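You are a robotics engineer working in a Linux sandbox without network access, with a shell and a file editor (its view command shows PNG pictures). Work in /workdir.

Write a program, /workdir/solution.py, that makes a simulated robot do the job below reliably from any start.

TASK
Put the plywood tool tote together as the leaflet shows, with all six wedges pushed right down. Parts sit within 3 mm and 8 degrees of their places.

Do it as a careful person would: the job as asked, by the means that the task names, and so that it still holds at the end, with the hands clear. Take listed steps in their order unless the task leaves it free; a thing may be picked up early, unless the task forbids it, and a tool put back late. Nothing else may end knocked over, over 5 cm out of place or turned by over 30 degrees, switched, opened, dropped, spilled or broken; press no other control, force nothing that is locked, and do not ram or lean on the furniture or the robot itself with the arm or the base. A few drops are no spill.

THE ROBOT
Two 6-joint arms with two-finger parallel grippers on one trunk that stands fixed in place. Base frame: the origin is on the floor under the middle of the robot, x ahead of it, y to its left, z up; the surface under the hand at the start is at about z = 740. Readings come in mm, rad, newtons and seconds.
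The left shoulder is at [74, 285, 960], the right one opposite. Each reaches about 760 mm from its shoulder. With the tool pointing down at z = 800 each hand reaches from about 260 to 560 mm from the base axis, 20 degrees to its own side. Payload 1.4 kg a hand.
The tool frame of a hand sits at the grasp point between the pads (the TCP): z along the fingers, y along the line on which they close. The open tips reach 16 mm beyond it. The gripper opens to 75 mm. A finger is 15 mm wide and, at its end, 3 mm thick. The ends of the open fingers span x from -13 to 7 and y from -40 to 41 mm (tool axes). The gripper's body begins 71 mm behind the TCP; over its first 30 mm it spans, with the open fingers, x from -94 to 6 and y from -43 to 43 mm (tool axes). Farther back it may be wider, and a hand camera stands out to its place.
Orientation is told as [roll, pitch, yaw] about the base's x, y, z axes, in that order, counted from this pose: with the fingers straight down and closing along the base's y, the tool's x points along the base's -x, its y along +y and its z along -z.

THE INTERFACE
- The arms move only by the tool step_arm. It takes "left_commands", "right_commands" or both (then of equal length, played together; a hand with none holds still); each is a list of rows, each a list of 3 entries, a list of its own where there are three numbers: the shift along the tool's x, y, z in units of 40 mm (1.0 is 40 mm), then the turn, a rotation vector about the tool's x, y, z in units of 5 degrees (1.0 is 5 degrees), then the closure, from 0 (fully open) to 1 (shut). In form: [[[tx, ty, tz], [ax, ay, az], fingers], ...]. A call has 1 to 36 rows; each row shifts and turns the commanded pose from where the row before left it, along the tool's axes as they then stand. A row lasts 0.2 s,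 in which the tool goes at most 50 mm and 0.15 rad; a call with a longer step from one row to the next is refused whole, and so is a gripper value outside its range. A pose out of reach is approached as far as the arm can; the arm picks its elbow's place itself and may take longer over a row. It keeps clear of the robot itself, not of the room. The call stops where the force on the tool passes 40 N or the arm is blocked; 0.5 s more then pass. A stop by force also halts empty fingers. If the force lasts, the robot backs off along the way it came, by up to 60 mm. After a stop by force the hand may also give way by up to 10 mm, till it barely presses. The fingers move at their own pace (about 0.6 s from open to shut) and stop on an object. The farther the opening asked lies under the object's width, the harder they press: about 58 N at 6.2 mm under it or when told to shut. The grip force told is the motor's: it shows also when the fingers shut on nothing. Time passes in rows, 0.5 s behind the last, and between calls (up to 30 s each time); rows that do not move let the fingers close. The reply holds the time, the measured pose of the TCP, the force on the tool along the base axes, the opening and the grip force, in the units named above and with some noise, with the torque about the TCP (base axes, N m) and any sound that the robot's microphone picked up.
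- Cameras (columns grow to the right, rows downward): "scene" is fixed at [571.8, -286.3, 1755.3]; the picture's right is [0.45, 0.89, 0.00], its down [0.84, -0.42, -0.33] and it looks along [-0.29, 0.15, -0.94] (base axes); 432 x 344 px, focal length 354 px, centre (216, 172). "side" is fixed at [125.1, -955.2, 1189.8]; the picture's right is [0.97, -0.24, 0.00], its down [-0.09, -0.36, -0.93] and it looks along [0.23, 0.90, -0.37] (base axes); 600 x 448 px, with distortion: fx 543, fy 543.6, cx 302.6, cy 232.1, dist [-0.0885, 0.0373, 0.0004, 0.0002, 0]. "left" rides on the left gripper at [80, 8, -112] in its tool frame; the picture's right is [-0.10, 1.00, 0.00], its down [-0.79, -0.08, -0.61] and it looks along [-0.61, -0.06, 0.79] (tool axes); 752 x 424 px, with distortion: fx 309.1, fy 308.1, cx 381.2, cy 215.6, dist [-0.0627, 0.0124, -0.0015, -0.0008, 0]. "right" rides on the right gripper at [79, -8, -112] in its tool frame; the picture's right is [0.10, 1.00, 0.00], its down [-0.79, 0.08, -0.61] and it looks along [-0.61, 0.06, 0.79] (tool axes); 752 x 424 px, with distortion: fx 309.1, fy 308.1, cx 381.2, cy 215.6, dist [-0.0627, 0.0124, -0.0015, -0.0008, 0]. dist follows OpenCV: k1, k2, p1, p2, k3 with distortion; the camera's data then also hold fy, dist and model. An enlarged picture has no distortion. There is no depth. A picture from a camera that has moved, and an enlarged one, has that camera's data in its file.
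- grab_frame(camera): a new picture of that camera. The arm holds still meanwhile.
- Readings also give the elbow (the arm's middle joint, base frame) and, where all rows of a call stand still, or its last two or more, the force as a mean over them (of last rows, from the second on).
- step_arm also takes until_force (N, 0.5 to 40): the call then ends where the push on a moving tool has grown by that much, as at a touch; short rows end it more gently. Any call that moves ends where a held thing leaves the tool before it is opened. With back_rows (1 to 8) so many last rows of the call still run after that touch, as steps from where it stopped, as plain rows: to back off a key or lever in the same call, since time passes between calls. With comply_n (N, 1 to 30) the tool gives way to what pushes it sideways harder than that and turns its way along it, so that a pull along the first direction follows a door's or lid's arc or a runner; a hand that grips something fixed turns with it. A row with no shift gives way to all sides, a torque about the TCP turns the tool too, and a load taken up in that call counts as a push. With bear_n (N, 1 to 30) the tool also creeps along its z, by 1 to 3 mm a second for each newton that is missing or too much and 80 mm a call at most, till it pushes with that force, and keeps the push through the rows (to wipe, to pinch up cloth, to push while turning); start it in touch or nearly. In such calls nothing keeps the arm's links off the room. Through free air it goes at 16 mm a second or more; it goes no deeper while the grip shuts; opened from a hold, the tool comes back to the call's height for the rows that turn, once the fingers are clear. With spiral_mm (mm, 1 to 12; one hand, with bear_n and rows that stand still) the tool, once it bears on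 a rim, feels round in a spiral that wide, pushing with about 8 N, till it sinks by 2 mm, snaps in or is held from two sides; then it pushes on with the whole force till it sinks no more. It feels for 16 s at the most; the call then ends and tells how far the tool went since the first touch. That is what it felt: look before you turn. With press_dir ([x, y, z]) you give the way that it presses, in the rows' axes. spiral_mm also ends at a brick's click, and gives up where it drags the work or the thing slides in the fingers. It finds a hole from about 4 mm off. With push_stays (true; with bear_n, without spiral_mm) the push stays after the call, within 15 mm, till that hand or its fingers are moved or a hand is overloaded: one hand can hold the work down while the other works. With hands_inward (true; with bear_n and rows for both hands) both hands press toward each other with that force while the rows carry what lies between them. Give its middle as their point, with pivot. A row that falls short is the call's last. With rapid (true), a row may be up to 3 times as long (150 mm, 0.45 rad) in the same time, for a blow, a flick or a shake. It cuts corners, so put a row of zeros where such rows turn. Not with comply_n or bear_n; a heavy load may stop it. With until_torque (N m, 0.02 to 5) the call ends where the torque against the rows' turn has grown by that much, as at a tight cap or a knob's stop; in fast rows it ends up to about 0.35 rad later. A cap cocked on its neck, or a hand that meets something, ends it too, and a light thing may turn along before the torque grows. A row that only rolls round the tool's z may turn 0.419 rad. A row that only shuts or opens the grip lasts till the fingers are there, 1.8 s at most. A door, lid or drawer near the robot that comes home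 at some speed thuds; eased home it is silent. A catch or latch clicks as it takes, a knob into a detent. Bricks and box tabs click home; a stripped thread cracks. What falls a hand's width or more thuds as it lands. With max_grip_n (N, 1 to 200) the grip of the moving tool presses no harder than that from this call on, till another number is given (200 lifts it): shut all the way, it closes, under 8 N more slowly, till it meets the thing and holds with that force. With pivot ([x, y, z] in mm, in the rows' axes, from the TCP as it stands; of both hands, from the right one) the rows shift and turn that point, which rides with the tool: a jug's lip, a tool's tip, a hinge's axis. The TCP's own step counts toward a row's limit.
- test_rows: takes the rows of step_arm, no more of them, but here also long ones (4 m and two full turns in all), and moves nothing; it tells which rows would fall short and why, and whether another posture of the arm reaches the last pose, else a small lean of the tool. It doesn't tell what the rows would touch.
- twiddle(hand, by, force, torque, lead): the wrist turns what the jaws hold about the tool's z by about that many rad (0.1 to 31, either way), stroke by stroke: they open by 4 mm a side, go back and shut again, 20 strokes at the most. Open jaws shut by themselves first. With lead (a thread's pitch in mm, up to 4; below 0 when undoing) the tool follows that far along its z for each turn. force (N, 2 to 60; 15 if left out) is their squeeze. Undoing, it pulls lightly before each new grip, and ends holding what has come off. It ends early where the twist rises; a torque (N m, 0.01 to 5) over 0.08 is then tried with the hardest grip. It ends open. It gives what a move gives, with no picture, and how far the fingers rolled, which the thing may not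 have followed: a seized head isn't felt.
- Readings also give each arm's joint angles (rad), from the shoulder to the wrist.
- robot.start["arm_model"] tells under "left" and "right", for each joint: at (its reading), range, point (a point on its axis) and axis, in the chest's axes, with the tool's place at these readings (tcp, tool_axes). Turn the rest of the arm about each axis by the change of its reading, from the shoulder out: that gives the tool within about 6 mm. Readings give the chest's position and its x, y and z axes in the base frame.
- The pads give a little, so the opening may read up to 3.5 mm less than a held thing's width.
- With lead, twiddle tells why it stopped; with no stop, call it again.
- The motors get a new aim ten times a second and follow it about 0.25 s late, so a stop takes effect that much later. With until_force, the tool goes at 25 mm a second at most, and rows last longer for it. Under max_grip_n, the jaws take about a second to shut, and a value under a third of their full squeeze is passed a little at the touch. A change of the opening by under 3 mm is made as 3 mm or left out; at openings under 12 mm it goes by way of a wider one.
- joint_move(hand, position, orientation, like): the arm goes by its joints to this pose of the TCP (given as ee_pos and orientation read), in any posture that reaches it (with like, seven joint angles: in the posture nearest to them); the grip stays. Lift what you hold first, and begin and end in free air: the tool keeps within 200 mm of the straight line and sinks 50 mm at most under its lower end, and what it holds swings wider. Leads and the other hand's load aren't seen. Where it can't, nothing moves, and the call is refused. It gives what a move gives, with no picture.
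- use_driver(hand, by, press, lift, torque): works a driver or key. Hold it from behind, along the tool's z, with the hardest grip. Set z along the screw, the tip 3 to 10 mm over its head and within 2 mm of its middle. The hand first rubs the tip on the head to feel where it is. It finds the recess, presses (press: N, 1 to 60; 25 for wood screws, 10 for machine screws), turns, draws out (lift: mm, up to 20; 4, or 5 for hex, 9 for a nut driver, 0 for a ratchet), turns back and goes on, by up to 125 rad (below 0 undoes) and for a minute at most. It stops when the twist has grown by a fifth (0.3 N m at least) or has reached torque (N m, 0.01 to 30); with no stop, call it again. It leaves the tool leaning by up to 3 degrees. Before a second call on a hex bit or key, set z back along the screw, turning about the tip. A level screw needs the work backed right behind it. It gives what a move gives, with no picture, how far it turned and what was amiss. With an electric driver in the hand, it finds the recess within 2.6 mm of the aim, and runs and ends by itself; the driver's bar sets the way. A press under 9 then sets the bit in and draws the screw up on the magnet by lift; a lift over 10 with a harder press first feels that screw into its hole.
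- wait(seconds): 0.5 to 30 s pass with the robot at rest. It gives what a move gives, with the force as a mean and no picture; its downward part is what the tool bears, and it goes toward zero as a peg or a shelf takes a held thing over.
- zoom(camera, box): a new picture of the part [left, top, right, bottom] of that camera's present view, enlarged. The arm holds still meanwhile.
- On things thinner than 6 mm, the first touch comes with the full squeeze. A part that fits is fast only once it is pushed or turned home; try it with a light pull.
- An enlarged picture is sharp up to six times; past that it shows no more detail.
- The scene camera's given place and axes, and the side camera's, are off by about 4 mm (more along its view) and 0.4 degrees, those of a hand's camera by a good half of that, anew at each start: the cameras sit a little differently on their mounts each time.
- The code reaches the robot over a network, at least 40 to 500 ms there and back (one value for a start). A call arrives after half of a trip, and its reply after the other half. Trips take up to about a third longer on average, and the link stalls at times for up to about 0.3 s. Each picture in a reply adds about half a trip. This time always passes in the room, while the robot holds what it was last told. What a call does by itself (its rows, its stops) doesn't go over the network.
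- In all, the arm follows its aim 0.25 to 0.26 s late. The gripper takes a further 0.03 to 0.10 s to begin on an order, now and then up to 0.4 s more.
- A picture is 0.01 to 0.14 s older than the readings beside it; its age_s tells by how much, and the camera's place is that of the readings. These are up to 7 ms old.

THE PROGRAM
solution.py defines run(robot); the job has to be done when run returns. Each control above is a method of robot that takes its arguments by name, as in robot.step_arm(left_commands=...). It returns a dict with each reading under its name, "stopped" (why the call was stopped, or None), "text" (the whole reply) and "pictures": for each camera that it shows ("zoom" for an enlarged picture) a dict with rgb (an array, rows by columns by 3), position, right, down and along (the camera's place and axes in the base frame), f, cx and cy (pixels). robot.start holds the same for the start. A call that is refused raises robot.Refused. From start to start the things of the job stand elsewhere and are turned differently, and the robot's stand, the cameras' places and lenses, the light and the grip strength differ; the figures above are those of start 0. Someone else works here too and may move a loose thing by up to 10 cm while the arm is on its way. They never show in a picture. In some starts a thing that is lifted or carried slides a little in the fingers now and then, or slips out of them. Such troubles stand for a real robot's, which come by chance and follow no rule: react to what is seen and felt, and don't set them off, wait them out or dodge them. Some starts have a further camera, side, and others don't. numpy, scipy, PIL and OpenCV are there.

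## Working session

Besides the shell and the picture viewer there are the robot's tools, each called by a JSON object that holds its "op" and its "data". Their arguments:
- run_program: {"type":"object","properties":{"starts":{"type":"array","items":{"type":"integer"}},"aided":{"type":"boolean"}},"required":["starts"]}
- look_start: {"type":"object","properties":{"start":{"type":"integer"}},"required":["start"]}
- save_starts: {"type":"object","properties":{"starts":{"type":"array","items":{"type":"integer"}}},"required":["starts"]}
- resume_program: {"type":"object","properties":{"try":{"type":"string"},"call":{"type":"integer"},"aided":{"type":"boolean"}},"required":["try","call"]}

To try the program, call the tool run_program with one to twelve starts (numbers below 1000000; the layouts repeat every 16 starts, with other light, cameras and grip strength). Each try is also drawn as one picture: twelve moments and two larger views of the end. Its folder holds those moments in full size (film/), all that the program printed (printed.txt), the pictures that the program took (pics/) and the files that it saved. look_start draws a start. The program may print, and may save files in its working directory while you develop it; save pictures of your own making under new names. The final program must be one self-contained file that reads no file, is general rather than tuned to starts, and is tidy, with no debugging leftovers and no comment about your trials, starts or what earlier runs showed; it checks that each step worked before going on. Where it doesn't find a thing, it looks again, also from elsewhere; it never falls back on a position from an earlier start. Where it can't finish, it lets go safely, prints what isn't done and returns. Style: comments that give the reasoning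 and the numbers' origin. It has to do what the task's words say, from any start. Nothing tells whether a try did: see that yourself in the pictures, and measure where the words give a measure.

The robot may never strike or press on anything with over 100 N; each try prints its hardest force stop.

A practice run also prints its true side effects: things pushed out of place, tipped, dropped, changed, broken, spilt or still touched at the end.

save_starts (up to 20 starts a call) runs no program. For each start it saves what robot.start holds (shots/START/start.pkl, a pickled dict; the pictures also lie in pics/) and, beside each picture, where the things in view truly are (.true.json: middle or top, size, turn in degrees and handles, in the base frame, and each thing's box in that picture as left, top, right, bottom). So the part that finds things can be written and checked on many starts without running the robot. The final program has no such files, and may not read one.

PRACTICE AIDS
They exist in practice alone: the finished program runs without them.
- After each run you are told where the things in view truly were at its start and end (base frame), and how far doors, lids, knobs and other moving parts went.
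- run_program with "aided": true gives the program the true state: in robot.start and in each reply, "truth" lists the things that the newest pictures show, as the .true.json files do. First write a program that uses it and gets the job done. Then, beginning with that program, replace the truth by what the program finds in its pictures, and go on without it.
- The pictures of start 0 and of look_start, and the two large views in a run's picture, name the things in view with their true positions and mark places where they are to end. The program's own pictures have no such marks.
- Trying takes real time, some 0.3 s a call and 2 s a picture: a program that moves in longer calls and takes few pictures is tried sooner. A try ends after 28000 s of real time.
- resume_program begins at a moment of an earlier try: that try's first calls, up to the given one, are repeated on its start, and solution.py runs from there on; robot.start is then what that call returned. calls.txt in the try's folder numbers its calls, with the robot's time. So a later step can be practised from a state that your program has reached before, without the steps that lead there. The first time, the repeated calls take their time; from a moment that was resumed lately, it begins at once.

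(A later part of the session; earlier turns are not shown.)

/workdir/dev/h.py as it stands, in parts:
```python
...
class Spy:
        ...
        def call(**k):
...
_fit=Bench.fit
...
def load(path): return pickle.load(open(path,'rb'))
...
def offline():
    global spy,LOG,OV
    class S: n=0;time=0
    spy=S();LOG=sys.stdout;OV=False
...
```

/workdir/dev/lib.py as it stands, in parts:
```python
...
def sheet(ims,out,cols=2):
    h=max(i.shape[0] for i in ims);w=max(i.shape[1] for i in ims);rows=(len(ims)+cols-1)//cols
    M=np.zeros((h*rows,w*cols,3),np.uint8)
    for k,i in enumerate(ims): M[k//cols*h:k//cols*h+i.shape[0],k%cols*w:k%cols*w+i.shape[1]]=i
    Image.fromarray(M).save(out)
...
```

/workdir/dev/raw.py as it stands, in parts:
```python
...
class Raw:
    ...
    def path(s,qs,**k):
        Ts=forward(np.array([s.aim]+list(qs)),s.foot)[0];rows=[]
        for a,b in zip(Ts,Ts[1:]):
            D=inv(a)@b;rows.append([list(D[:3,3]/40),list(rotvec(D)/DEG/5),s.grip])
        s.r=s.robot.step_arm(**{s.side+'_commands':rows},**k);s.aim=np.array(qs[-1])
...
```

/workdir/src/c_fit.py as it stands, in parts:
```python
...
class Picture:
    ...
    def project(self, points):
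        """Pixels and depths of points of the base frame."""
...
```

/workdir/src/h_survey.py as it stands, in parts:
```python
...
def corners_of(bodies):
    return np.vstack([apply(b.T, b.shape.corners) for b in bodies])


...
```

View /workdir/tmp/a.jpg

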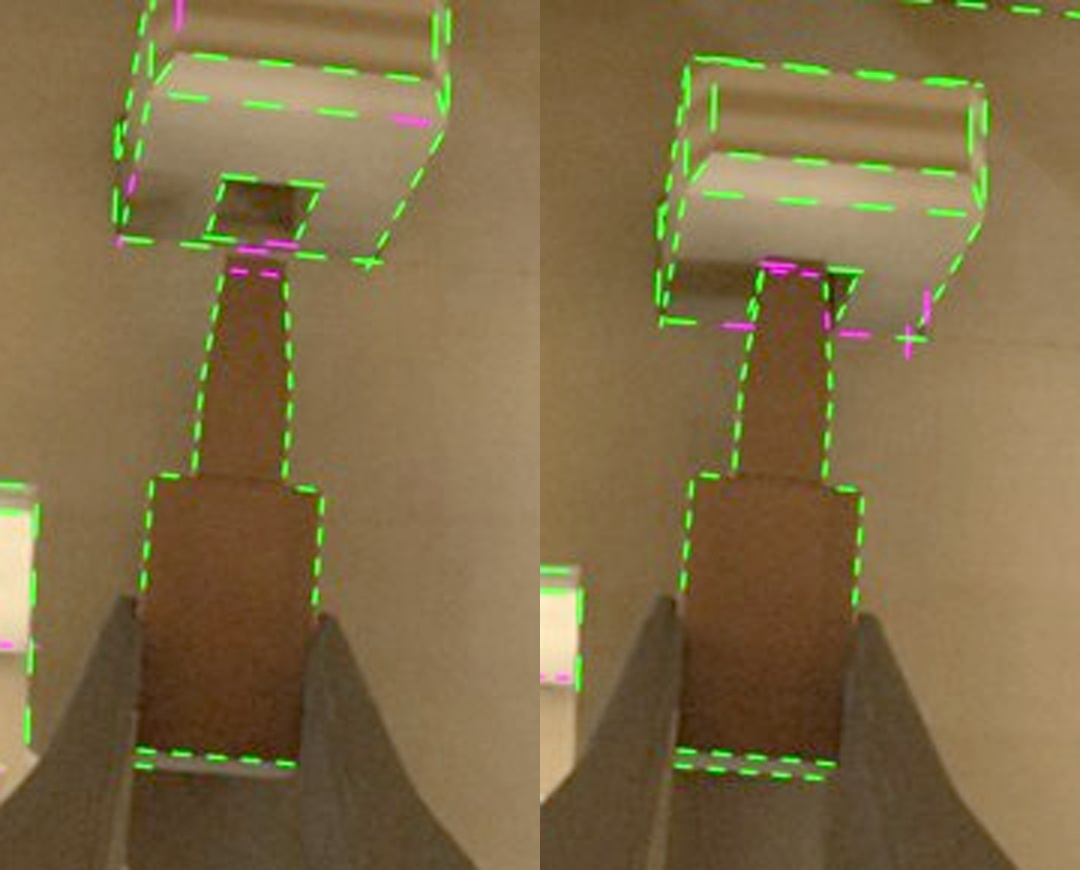

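```bash
cd /workdir; python3 -c "
import json,glob
for t in json.load(open(glob.glob('shots/5/pics/*scene.true.json')[0]))['things']:
    if t['name']=='wedge': print(t);break
"; grep -h "=====" runs/022_start*/log.txt | cut -c1-150
```

```text
{'name': 'wedge', 'centre': [274.0, 218.0, 770.0], 'size': [12.0, 16.0, 47.0], 'yaw': -94.0, 'tilt': 0, 'foot_top_z': [747.0, 794.0]}
[  19   28.6] ===== block [69.  0. 28.] part [337. 128. 761.] left 0.9 left 0.0 ask 0.0 lean 15 w 12.0
[  45   69.5] ===== block [-115.    0.   28.] part [404. -18. 761.] right 0.9 left 0.0 ask 0.0 lean 20 w 16.0
[  73  115.9] ===== block [-69.  -0.  28.] part [ 404. -106.  761.] left 1.2 left 0.0 ask 0.0 lean 30 w 16.0
[ 108  175.0] ===== end [-104.    0.    0.] part [ 515. -370.  749.] right 1.7 left 0 ask 0.0 lean 40 w 9.0
[ 150  246.6] ===== end [104.   0.   0.] part [518. 424. 749.] left 1.7 left 0 ask 0.0 lean 40 w 9.0
[ 187  308.4] ===== wedge [-116.  -30.   36.] part [367. -85. 768.] right 5.2 left 10.4 ask 2.5 lean 45 w 16.0
[ 283  496.1] ===== wedge [-116.  -30.   36.] part [363. -41. 768.] right 4.2 left 5.2 ask 1.5 lean 45 w 16.0
[  23   27.3] ===== block [69.  0. 28.] part [198.  77. 761.] left 1.0 left 0.0 ask 0.0 lean 0 w 12.0
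[  36   43.0] ===== block [69.  0. 28.] part [199.  77. 761.] left 1.0 left 0.0 ask 0.0 lean 0 w 12.0
[  51   62.0] ===== block [69.  0. 28.] part [199.  77. 761.] left 1.0 left 0.0 ask 0.0 lean 0 w 12.0
[  19   23.2] ===== end [-104.    0.    0.] part [ 405. -313.  749.] right 1.8 left 0 ask 0.0 lean 40 w 9.0
[  58   78.2] ===== end [104.   0.   0.] part [441. 455. 749.] left 1.8 left 0 ask 0.0 lean 20 w 9.0
[  97  143.6] ===== wedge [-116.  -30.   36.] part [268.  70. 768.] right 4.6 left 8.2 ask 2.1 lean 50 w 16.0
[ 244  372.7] ===== wedge [-116.  -30.   36.] part [264.  21. 768.] right 4.1 left 5.2 ask 1.5 lean 45 w 16.0
[  19   24.1] ===== end [-104.    0.    0.] part [ 522. -361.  749.] right 1.8 left 0 ask 0.0 lean 40 w 9.0
[  69   99.4] ===== end [104.   0.   0.] part [486. 432. 749.] left 1.7 left 0 ask 0.0 lean 40 w 9.0
[ 105  150.0] ===== wedge [-116.  -30.   36.] part [388. -37. 768.] right 4.1 left 0.0 ask 0.0 lean 35 w 16.0
[ 135  214.4] ===== wedge [-116.   30.   36.] part [390. -82. 768.] right 2.8 left 0.0 ask 0.0 lean 40 w 16.0
[ 162  255.5] ===== wedge [116. -30.  36.] part [370. 101. 768.] left 2.5 left 0.0 ask 0.0 lean 10 w 16.0
[ 274  423.1] ===== block [69.  0. 28.] part [536. 148. 782.] left 7.7 left 13.4 ask 3.1 lean 70 w 16.0
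```

```bash
cd /workdir/runs/022_start2; W=170 /workdir/lg 022_start2 | awk -F'[][ ]+' '$2<=108' | cut -c1-140 | head -50; cat > /workdir/dev/crop2.py <<'E'
"""crop2.py run call... : raw zoom pictures round the held wedge with model corners"""
import sys;sys.path.insert(0,'/workdir/dev')
import h
from h import *
offline()
d=glob.glob(f'/workdir/runs/{sys.argv[1]}*')[0];ims=[]
for n in sys.argv[2:]:
    b,ps,free,tries,k=load(sorted(glob.glob(f'{d}/f{int(n):04d}_*.pkl'))[-1])
    f=h._fit(b,ps,free,tries,**k)
    part=[t for t in free if t.shape is WEDGE][0]
    p=[p for p in ps if p.camera.name!='scene'][-1]
    px=p.project(corners_of([part]))[0];lo=(px.min(0)-25).astype(int);hi=(px.max(0)+25).astype(int)
    s=700/(hi-lo).max()
    im=np.pad(p.rgb,((100,100),(100,100),(0,0)))[lo[1]+100:hi[1]+100,lo[0]+100:hi[0]+100].astype(float)
    im=cv2.resize((np.clip(im/np.percentile(im,99),0,1)**.7*255).astype(np.uint8),None,fx=s,fy=s,interpolation=cv2.INTER_CUBIC)
    for c in px: cv2.circle(im,tuple((((c-lo+.5)*s-.5)*16).astype(int).tolist()),32,(0,255,255),-1,cv2.LINE_AA,4)
    ims.append(im)
sheet(ims,'/workdir/tmp/a.jpg',len(ims))
E
```

```text
[ 19 28.6] CHECKPOINT 19 cpu 6
[ 19 28.6] ===== block [69. 0. 28.] part [337. 128. 761.] left 0.9 left 0.0 ask 0.0 lean 15 w 12.0
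[ 26 43.1] take miss 0.71 [ 1.36 0.66 -1.12 0.23 0.23 0.26]
[ 27 44.9] gap 10.8
[ 29 47.2] in hand [ 1.2 0. -0.9 -0.2 0.4 0.1] (40, 0.975)
[ 29 47.2] CHECKPOINT 29 cpu 10
[ 32 50.8] in hand [ 1.1 0. -1. -0.2 0.8 0.1] (80, 0.9375)
[ 33 54.1] way block left 0.0 ask 0.0
[ 35 54.1] in hand [ 1.1 0. -0.9 -0.2 0.8 0.1] (80, 0.975)
[ 35 54.1] at [42.1] [[-0.1, 2.7, 0.0]] [-0.8 0.3 0.7] bias [0. 0. 0. 0. 0. 0.]
[ 37 58.4] in hand [ 1.2 0. -0.9 -0.2 0.4 0.1] (40, 1.0)
[ 37 58.4] at [28.] [[-0.6, 0.4, 0.0]] [0.3 0.1 0.2] bias [0. 0. 0. 0. 0. 0.]
[ 39 62.0] in hand [ 1.2 0.1 -0.8 -0.1 0.3 0.1] (27, 0.9629629629629629)
[ 39 62.0] at [3.7] [[-1.2, -0.8, 0.0]] [ 0.3 -0.3 -0.3] bias [0. 0. 0. 0. 0. 0.]
[ 41 64.5] in hand [ 1.1 0.1 -0.7 -0.1 0.5 0.1] (25, 1.0)
[ 41 64.5] at [-0.1] [[-0.6, 0.5, 0.0]] [-0.1 0.1 -0.2] bias [0. 0. 0. 0. 0. 0.]
[ 45 69.5] left at [0.2] [[-0.6, 0.4, 0.0]] [-0.3 0.1 -0.1] (41, 1.0)
[ 45 69.5] CHECKPOINT 45 cpu 12
[ 45 69.5] ===== block [-115. 0. 28.] part [404. -18. 761.] right 0.9 left 0.0 ask 0.0 lean 20 w 16.0
[ 53 86.5] take miss 0.84 [ 1.66 0.92 -1.01 -0.17 0.08 -0.21]
[ 54 88.4] gap 15.2
[ 56 90.7] in hand [ 1.1 0.1 -1.6 -0.4 0.7 0.2] (37, 1.0)
[ 56 90.7] CHECKPOINT 56 cpu 15
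[ 59 95.3] in hand [ 1.5 0.1 -1.7 -0.2 0.4 0.2] (72, 0.9305555555555556)
[ 60 98.4] way block left 0.0 ask 0.0
[ 62 98.4] in hand [ 1.8 0.1 -2. -0.3 0.2 0.2] (72, 1.0)
[ 62 98.4] at [40.8] [[-1.6, 1.7, 0.0]] [-0.7 0.2 0.1] bias [0. 0. 0. 0. 0. 0.]
[ 65 105.0] in hand [ 1.9 0. -2. -0.4 -0.3 0.2] (36, 0.9722222222222222)
[ 65 105.0] at [25.7] [[0.5, -0.7, 0.0]] [-0. 0.5 0.1] bias [-0.1 0. -0. 0. 0. 0. ]
[ 67 108.5] in hand [ 2. 0.1 -2. -0.2 -0.5 0.1] (25, 0.88)
[ 67 108.5] at [3.7] [[0.6, -1.0, 0.0]] [0.4 0.6 0.2] bias [-0.1 0. -0. 0. 0. 0. ]
[ 69 111.0] in hand [ 2.1 0.1 -2. -0.1 -0.6 0.1] (22, 1.0)
[ 69 111.0] at [0.] [[0.1, -0.7, 0.0]] [0.3 0.1 0. ] bias [-0.1 0. -0. 0. 0. 0. ]
[ 73 115.9] left at [-0.1] [[0.1, -0.6, 0.0]] [ 0.3 -0. -0.3] (39, 1.0)
[ 73 115.9] CHECKPOINT 73 cpu 16
[ 73 115.9] ===== block [-69. -0. 28.] part [ 404. -106. 761.] left 1.2 left 0.0 ask 0.0 lean 30 w 16.0
[ 81 132.7] take miss 0.85 [ 0. 0.44 -2.13 -0.02 -0.02 0.03]
[ 82 134.6] gap 14.9
[ 84 136.8] in hand [ 0.1 0.1 -2.4 -0.3 -0.1 0.3] (38, 1.0)
[ 84 136.8] CHECKPOINT 84 cpu 18
[ 87 140.8] in hand [ 0.1 0.1 -2.7 -0.3 0.1 0.3] (76, 1.0)
[ 88 143.7] way block left 0.0 ask 0.0
[ 90 143.7] in hand [ 0.1 0.1 -2.8 -0.2 0.1 0.2] (76, 0.9868421052631579)
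[ 90 143.7] at [43.4] [[3.8, -0.4, 0.0]] [-0.5 0.2 -0.2] bias [0. 0. 0. 0. 0. 0.]
[ 92 147.8] in hand [ 0.2 0.1 -2.8 -0.2 -0.1 0.2] (38, 1.0)
[ 92 147.8] at [29.] [[0.8, -0.9, 0.0]] [ 0. -0. 0.1] bias [0. 0. 0. 0. 0. 0.]
[ 96 155.8] in hand [ 0.3 0.1 -2.9 -0.2 -0.4 0.2] (38, 1.0)
[ 96 155.8] at [26.8] [[-0.6, 1.4, 0.0]] [-0.2 -0.2 0.1] bias [-0. -0.2 -0. -0.2 0.1 0.1]
[ 100 163.9] in hand [ 0.4 0.1 -2.9 -0.2 -0.5 0.2] (38, 1.0)
[ 100 163.9] at [26.9] [[-0.4, 0.4, 0.0]] [-0.1 -0.2 -0.1] bias [-0.2 -0.3 0.1 -0.3 -0. 0.1]
```

```bash
cd /workdir; python3 dev/crop2.py 022_start2 37 65 96 && cp tmp/a.jpg tmp/b.jpg; python3 dev/crop2.py 022_start5 108 151 223;
```

```text
(no output)
```

View /workdir/tmp/b.jpg

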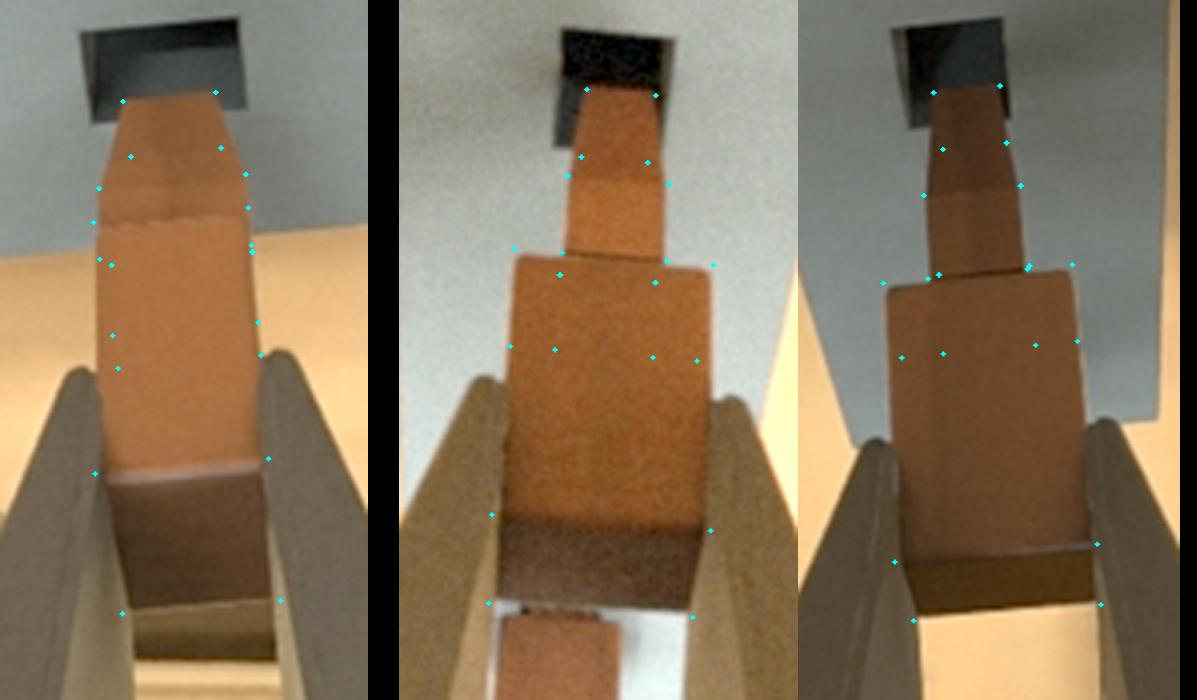

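View /workdir/tmp/a.jpg

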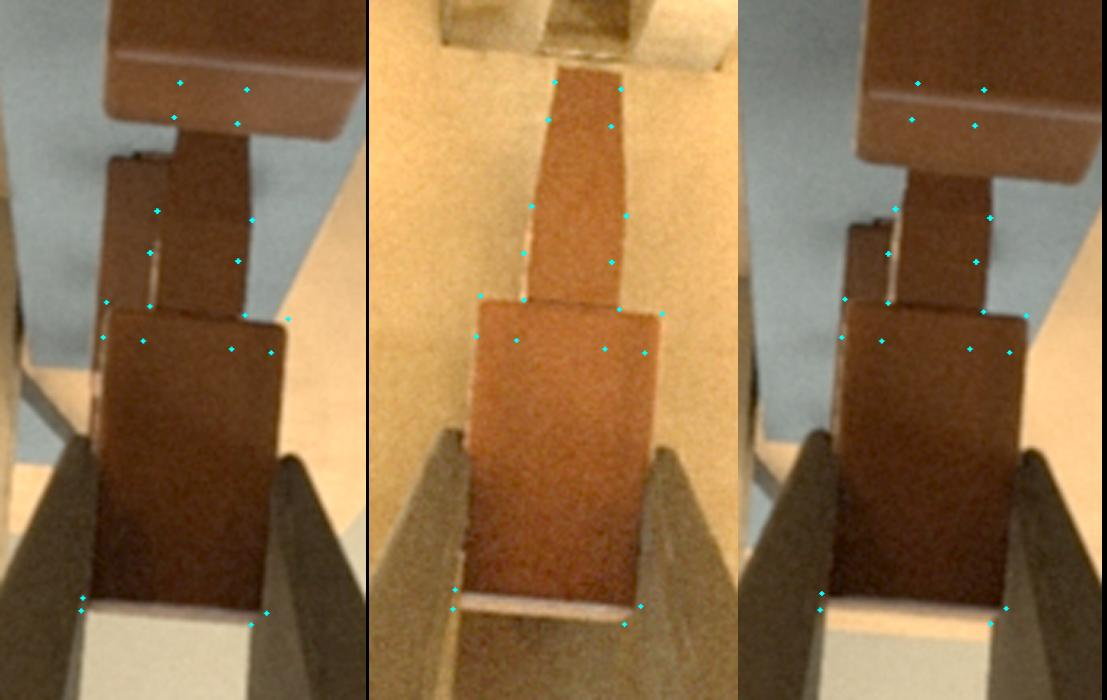

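```bash
cd /workdir; sed -i 's/sed .s\/  \*\/ \/g./sed -e "s\/  *\/ \/g" -e "s\/ bias.*\/\/" -e "s\/\\(0\\.[0-9][0-9]\\)[0-9]*\/\\1\/g"/' lg; cat lg; ./lg 022_start2 187 | head -36; echo; ./lg 022_start7 105 | grep -v "in hand" | head -90
```

```text
#!/bin/bash
# lg run [from-call] : short log
f=$(ls -d /workdir/runs/$1* | head -1)/log.txt
grep -v " fit " $f | grep -v " ran " | awk -v a=${2:-0} -F'[][ ]+' '($2+0>=a || $0 !~ /^\[/)' | cut -c1-${W:-150} | sed -e "s/  */ /g" -e "s/ bias.*//" -e "s/\(0\.[0-9][0-9]\)[0-9]*/\1/g"
[ 187 308.4] CHECKPOINT 187 cpu 32
[ 187 308.4] ===== wedge [-116. -30. 36.] part [367. -85. 768.] right 5.2 left 10.4 ask 2.5 lean 45 w 16.0
[ 194 335.2] take miss 0.7 [-1.54 0.13 -0.31 0.37 0.5 -0.39]
[ 195 337.1] gap 14.9
[ 197 339.3] in hand [-1.6 -0. -0.5 0.1 1.4 -0.2] (36, 0.94)
[ 197 339.3] CHECKPOINT 197 cpu 48
[ 200 343.5] in hand [-1.8 -0.1 -0.7 0.2 2.1 -0.3] (72, 0.94)
[ 201 346.7] way wedge left 10.4 ask 2.5
[ 203 346.7] in hand [-1.8 -0.1 -0.8 0.1 2.4 -0.2] (72, 0.88)
[ 203 346.7] at [44.6] [[4.1, 0.2, 0.0]] [-1. -1.3 0.4]
[ 207 355.9] in hand [-1.7 -0. -0.7 0.1 2.5 -0.2] (35, 0.94)
[ 207 355.9] at [24.2] [[-0.4, -2.0, 0.0]] [0.2 0.1 0.2]
[ 211 364.2] in hand [-1.8 -0. -0.7 0.1 2.6 -0.2] (35, 0.94)
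[ 211 364.2] at [28.1] [[-1.2, 1.9, 0.0]] [-0.4 -0.4 0. ]
[ 215 372.2] in hand [-1.8 -0. -0.6 0.1 2.8 -0.2] (36, 0.91)
[ 215 372.2] at [26.4] [[0.9, 0.6, 0.0]] [-0. 0.1 -0.1]
[ 217 375.7] in hand [-1.9 -0. -0.6 0.1 2.9 -0.2] (36, 0.94)
[ 217 375.7] at [20.3] [[-0.8, 1.9, 0.0]] [-0.1 -0.9 -0.2]
[ 221 383.8] in hand [-1.9 -0. -0.6 0.1 2.9 -0.1] (33, 0.93)
[ 221 383.8] at [29.4] [[-2.0, 2.3, 0.0]] [-0.7 -0.5 0. ]
[ 225 391.9] in hand [-1.9 -0. -0.6 0. 3. -0.1] (33, 0.93)
[ 225 391.9] at [28.4] [[-0.9, 1.0, 0.0]] [-0.5 -0.1 0.1]
[ 227 395.3] in hand [-1.9 -0. -0.5 0.1 3.1 -0.1] (35, 0.94)
[ 227 395.3] at [29.5] [[-0.4, -0.4, 0.0]] [ 0.1 -0.1 0.2]
[ 229 398.6] in hand [-2. -0. -0.5 0.1 3.2 -0.1] (36, 0.94)
[ 229 398.6] at [20.1] [[-0.5, 0.5, 0.0]] [ 0.2 -0.7 -0.2]
[ 231 401.8] in hand [-1.9 -0. -0.5 0. 3.1 -0.1] (36, 0.94)
[ 231 401.8] at [21.3] [[0.6, -1.5, 0.0]] [0.4 0.1 0. ]
[ 233 404.9] in hand [-2. -0. -0.5 0.1 3.2 -0.1] (34, 0.94)
[ 233 404.9] at [20.1] [[-1.1, 0.7, 0.0]] [-0. -0.7 -0.1]
[ 237 413.2] in hand [-2.1 -0. -0.5 0. 3.2 -0.1] (34, 0.94)
[ 237 413.2] at [26.7] [[-0.5, 0.7, 0.0]] [-0.1 0. 0.1]
[ 239 416.5] in hand [-2.1 -0. -0.5 0. 3.1 -0.1] (32, 0.96)
[ 239 416.5] at [20.3] [[-1.4, 4.7, 0.0]] [-0.8 -0.2 0.2]
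[ 243 424.6] in hand [-2. -0. -0.4 0. 3.2 -0.1] (36, 0.94)
[ 243 424.6] at [27.9] [[-1.4, -1.0, 0.0]] [-0.1 -0. 0.1]

[ 105 150.0] CHECKPOINT 105 cpu 19
[ 105 150.0] ===== wedge [-116. -30. 36.] part [388. -37. 768.] right 4.1 left 0.0 ask 0.0 lean 35 w 16.0
[ 114 187.6] take miss 0.77 [-0.43 -1.16 -0.66 -0.03 0.08 0.43]
[ 115 189.0] gap 14.6
[ 117 191.1] CHECKPOINT 117 cpu 41
[ 121 197.0] way wedge left 0.0 ask 0.0
[ 123 197.0] at [44.1] [[13.1, 6.3, 0.0]] [-1. 0.1 -0.3]
[ 127 205.0] at [25.] [[0.4, 0.2, 0.0]] [ 0. 0.2 -0.1]
[ 129 208.1] at [2.] [[0.6, -0.3, 0.0]] [-0.1 1.1 0.4]
[ 131 210.3] at [-0.2] [[0.6, -0.5, 0.0]] [-0. 1. 0.3]
[ 135 214.4] left at [0.3] [[-0.0, -0.0, 0.0]] [0. 0. 0.7] (42, 1.0)
[ 135 214.4] CHECKPOINT 135 cpu 43
[ 135 214.4] ===== wedge [-116. 30. 36.] part [390. -82. 768.] right 2.8 left 0.0 ask 0.0 lean 40 w 16.0
[ 143 234.6] take miss 0.38 [-0.73 -0.09 0.5 0.34 -0.1 -0.12]
[ 144 236.0] gap 14.6
[ 146 238.1] CHECKPOINT 146 cpu 53
[ 150 242.8] way wedge left 0.0 ask 0.0
[ 152 242.8] at [42.] [[9.8, 4.2, 0.0]] [-1. 0.2 -0.1]
[ 154 246.2] at [27.2] [[0.9, 0.3, 0.0]] [-0.1 0.1 -0.2]
[ 156 249.2] at [2.6] [[0.6, -0.5, 0.0]] [0.2 0.5 0.1]
[ 158 251.3] at [-1.] [[0.4, -0.6, 0.0]] [ 0. 0.2 -0.1]
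[ 162 255.5] left at [-1.] [[0.0, -0.4, 0.0]] [-0.2 -0. -0.2] (40, 1.0)
[ 162 255.5] CHECKPOINT 162 cpu 54
[ 162 255.5] ===== wedge [116. -30. 36.] part [370. 101. 768.] left 2.5 left 0.0 ask 0.0 lean 10 w 16.0
[ 170 273.5] take miss 0.73 [-0.36 -0.28 -1.81 -0.2 -0.35 0.26]
[ 171 274.9] gap 14.9
[ 173 277.0] CHECKPOINT 173 cpu 59
[ 177 287.1] way wedge left 0.0 ask 0.0
[ 179 287.1] at [44.8] [[-8.8, 7.1, 0.0]] [-1.2 -0.5 -0.1]
[ 183 295.2] at [25.] [[1.0, -3.1, 0.0]] [ 0.5 0.1 -0.4]
[ 186 300.1] at [28.6] [[0.3, 0.8, 0.0]] [-0.1 -0.1 -0.1]
[ 188 303.1] at [20.4] [[0.1, 5.6, 0.0]] [-1.1 0.5 -0.1]
[ 190 305.8] at [25.1] [[-0.5, 0.2, 0.0]] [ 0.3 -0.2 0.2]
[ 192 308.8] at [20.2] [[-0.1, 2.9, 0.0]] [-0.6 0.4 0.1]
[ 196 316.0] at [27.4] [[1.4, -4.1, 0.0]] [ 0.3 -0.1 -0.2]
[ 200 323.2] at [28.4] [[0.3, -0.9, 0.0]] [-0.3 0.2 0.1]
[ 202 326.2] at [20.4] [[-0.4, 0.5, 0.0]] [-0.5 0.9 0.2]
[ 205 331.1] at [24.8] [[0.1, 1.8, 0.0]] [0. 0.3 0.2]
[ 207 334.0] at [20.3] [[-0.7, 4.8, 0.0]] [-0.7 0.7 0.3]
[ 210 338.9] at [22.9] [[-0.2, -1.6, 0.0]] [ 0.3 0.2 -0.3]
[ 212 341.5] at [24.3] [[-2.1, -0.4, 0.0]] [ 0.1 0.2 -0. ]
[ 214 344.4] at [20.3] [[-2.2, 3.3, 0.0]] [-1. 0.7 -0.1]
[ 217 349.3] at [26.4] [[1.6, 0.4, 0.0]] [-0. 0.2 -0. ]
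[ 219 352.3] at [6.9] [[1.4, 0.2, 0.0]] [-0.3 -0.1 -0.2]
[ 221 354.5] at [-1.4] [[0.9, -0.6, 0.0]] [ 0.3 -0.4 -0.5]
[ 225 358.7] left at [-0.5] [[1.5, -1.1, 0.0]] [ 0.3 -0.1 -0.6] (0, 0.0)
[ 225 358.7] TROUBLE the wedge hasn't stayed where it was put
[ 225 358.7] CHECKPOINT 225 cpu 62
[ 262 407.9] TROUBLE a wedge is not to be found
[ 262 407.9] CHECKPOINT 262 cpu 67
[ 274 423.1] CHECKPOINT 274 cpu 68
[ 274 423.1] ===== block [69. 0. 28.] part [536. 148. 782.] left 7.7 left 13.4 ask 3.1 lean 70 w 16.0
[ 277 426.9] TROUBLE a wedge is not where it was
[ 277 426.9] CHECKPOINT 277 cpu 70
```

```bash
cd /workdir; head -40 runs/022_start3/log.txt | cut -c1-200
```

```text
[   4    8.3]   fit 0004_1 s 0.0s  | flo316/90
[   5    8.3]   fit 0005_2 s 0.0s  | flo175/87 blo91/81
[   6    8.3]   fit 0006_3 s 0.1s  | flo88/98 res67/99
[   7    8.3]   fit 0007_4 s 0.1s  | flo103/84 hol187/95
[  11    8.3]   fit 0011_5 s 0.1s  | flo117/83 hol170/59 div120/39
[  11    8.3]   fit 0011_6 sssss 0.5s floor:[-1.4,-0.4,0.0][0.0,0.0,0.1] block:[-1.8,-0.7,0.0][0.0,0.0,0.1] rest:[-2.1,0.8,0.0][0.0,0.0,-0.1] holde:[-1.9,0.8,0.0][0.0,0.0,0.0] holde:[-0.9,-1.2,0.0][0.
[  19   20.6]   fit 0019_7 l 0.2s rest:[-0.7,0.8,0.0][0.0,0.0,-0.0] left:[9.9,2.3,1.6][-0.6,-0.7,2.8] | flo316/90
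[  23   27.3]   fit 0023_8 r 0.3s rest:[-0.5,-2.0,0.0][0.0,0.0,-0.1] holde:[0.9,-0.8,0.0][0.0,0.0,-0.0] wedge:[-0.5,1.2,0.0][0.0,0.0,0.0] right:[8.2,-0.5,-1.6][-2.0,0.7,0.9] | flo188/90
[  23   27.3] CHECKPOINT 23 cpu 7
[  23   27.3] ===== block [69.  0. 28.] part [198.  77. 761.] left 1.0 left 0.0 ask 0.0 lean 0 w 12.0
[  26   32.6]   fit 0026_9 ll 0.3s left:[-1.3,1.5,-2.9][0.4,-0.3,-0.0] | flo80/82
[  26   32.6] TROUBLE a wedge is not where it was
[  26   32.6] CHECKPOINT 26 cpu 9
[  30   43.0]   fit 0030_0 s 0.1s rest:[1.1,1.2,0.0][0.0,0.0,0.1] | flo317/91
[  31   43.0]   fit 0031_1 s 0.1s  | flo176/89 blo74/99
[  32   43.0]   fit 0032_2 s 0.1s  | flo85/98 res67/97
[  33   43.0]   fit 0033_3 s 0.1s  | flo102/84 hol188/91
[  34   43.0]   fit 0034_4 s 0.1s  | flo113/84 hol171/60 div121/40
[  36   43.0] CHECKPOINT 36 cpu 10
[  36   43.0] ===== block [69.  0. 28.] part [199.  77. 761.] left 1.0 left 0.0 ask 0.0 lean 0 w 12.0
[  39   52.4]   fit 0039_5 ll 0.3s  | flo93/84
[  41   55.5]   fit 0041_6 l 0.0s  | 
[  41   55.5] TROUBLE a wedge is not where it was
[  41   55.5] CHECKPOINT 41 cpu 12
[  45   62.0]   fit 0045_7 s 0.1s  | flo317/91
[  46   62.0]   fit 0046_8 s 0.1s  | flo176/89 blo76/99
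[  47   62.0]   fit 0047_9 s 0.1s  | flo85/98 res67/97
[  48   62.0]   fit 0048_0 s 0.1s  | flo102/87 hol188/90
[  49   62.0]   fit 0049_1 s 0.1s  | flo113/83 hol171/59 div121/40
[  51   62.0] CHECKPOINT 51 cpu 13
[  51   62.0] ===== block [69.  0. 28.] part [199.  77. 761.] left 1.0 left 0.0 ask 0.0 lean 0 w 12.0
[  54   71.3]   fit 0054_2 ll 0.3s  | flo97/86
[  56   74.5]   fit 0056_3 l 0.0s  | 
[  56   74.5] TROUBLE a wedge is not where it was
[  56   74.5] CHECKPOINT 56 cpu 15
```

```bash
cd /workdir; python3 dev/crop2.py 022_start7 200 202 192 && cp tmp/a.jpg tmp/b.jpg; cd runs; python3 -c "
import cv2,numpy as np,glob
a=cv2.imread(glob.glob('022_start3/o0026_*')[-1]);b=cv2.imread(glob.glob('022_start7/o0225_*')[-1]);c=cv2.imread(glob.glob('022_start7/o0202_*')[-1])
b=np.hstack([b[:420,:752],c[:420,:752]])
cv2.imwrite('/workdir/tmp/a.jpg',cv2.resize(np.vstack([a[:,:1504],b]),None,fx=.8,fy=.8,interpolation=cv2.INTER_AREA))"
```

```text
(no output)
```

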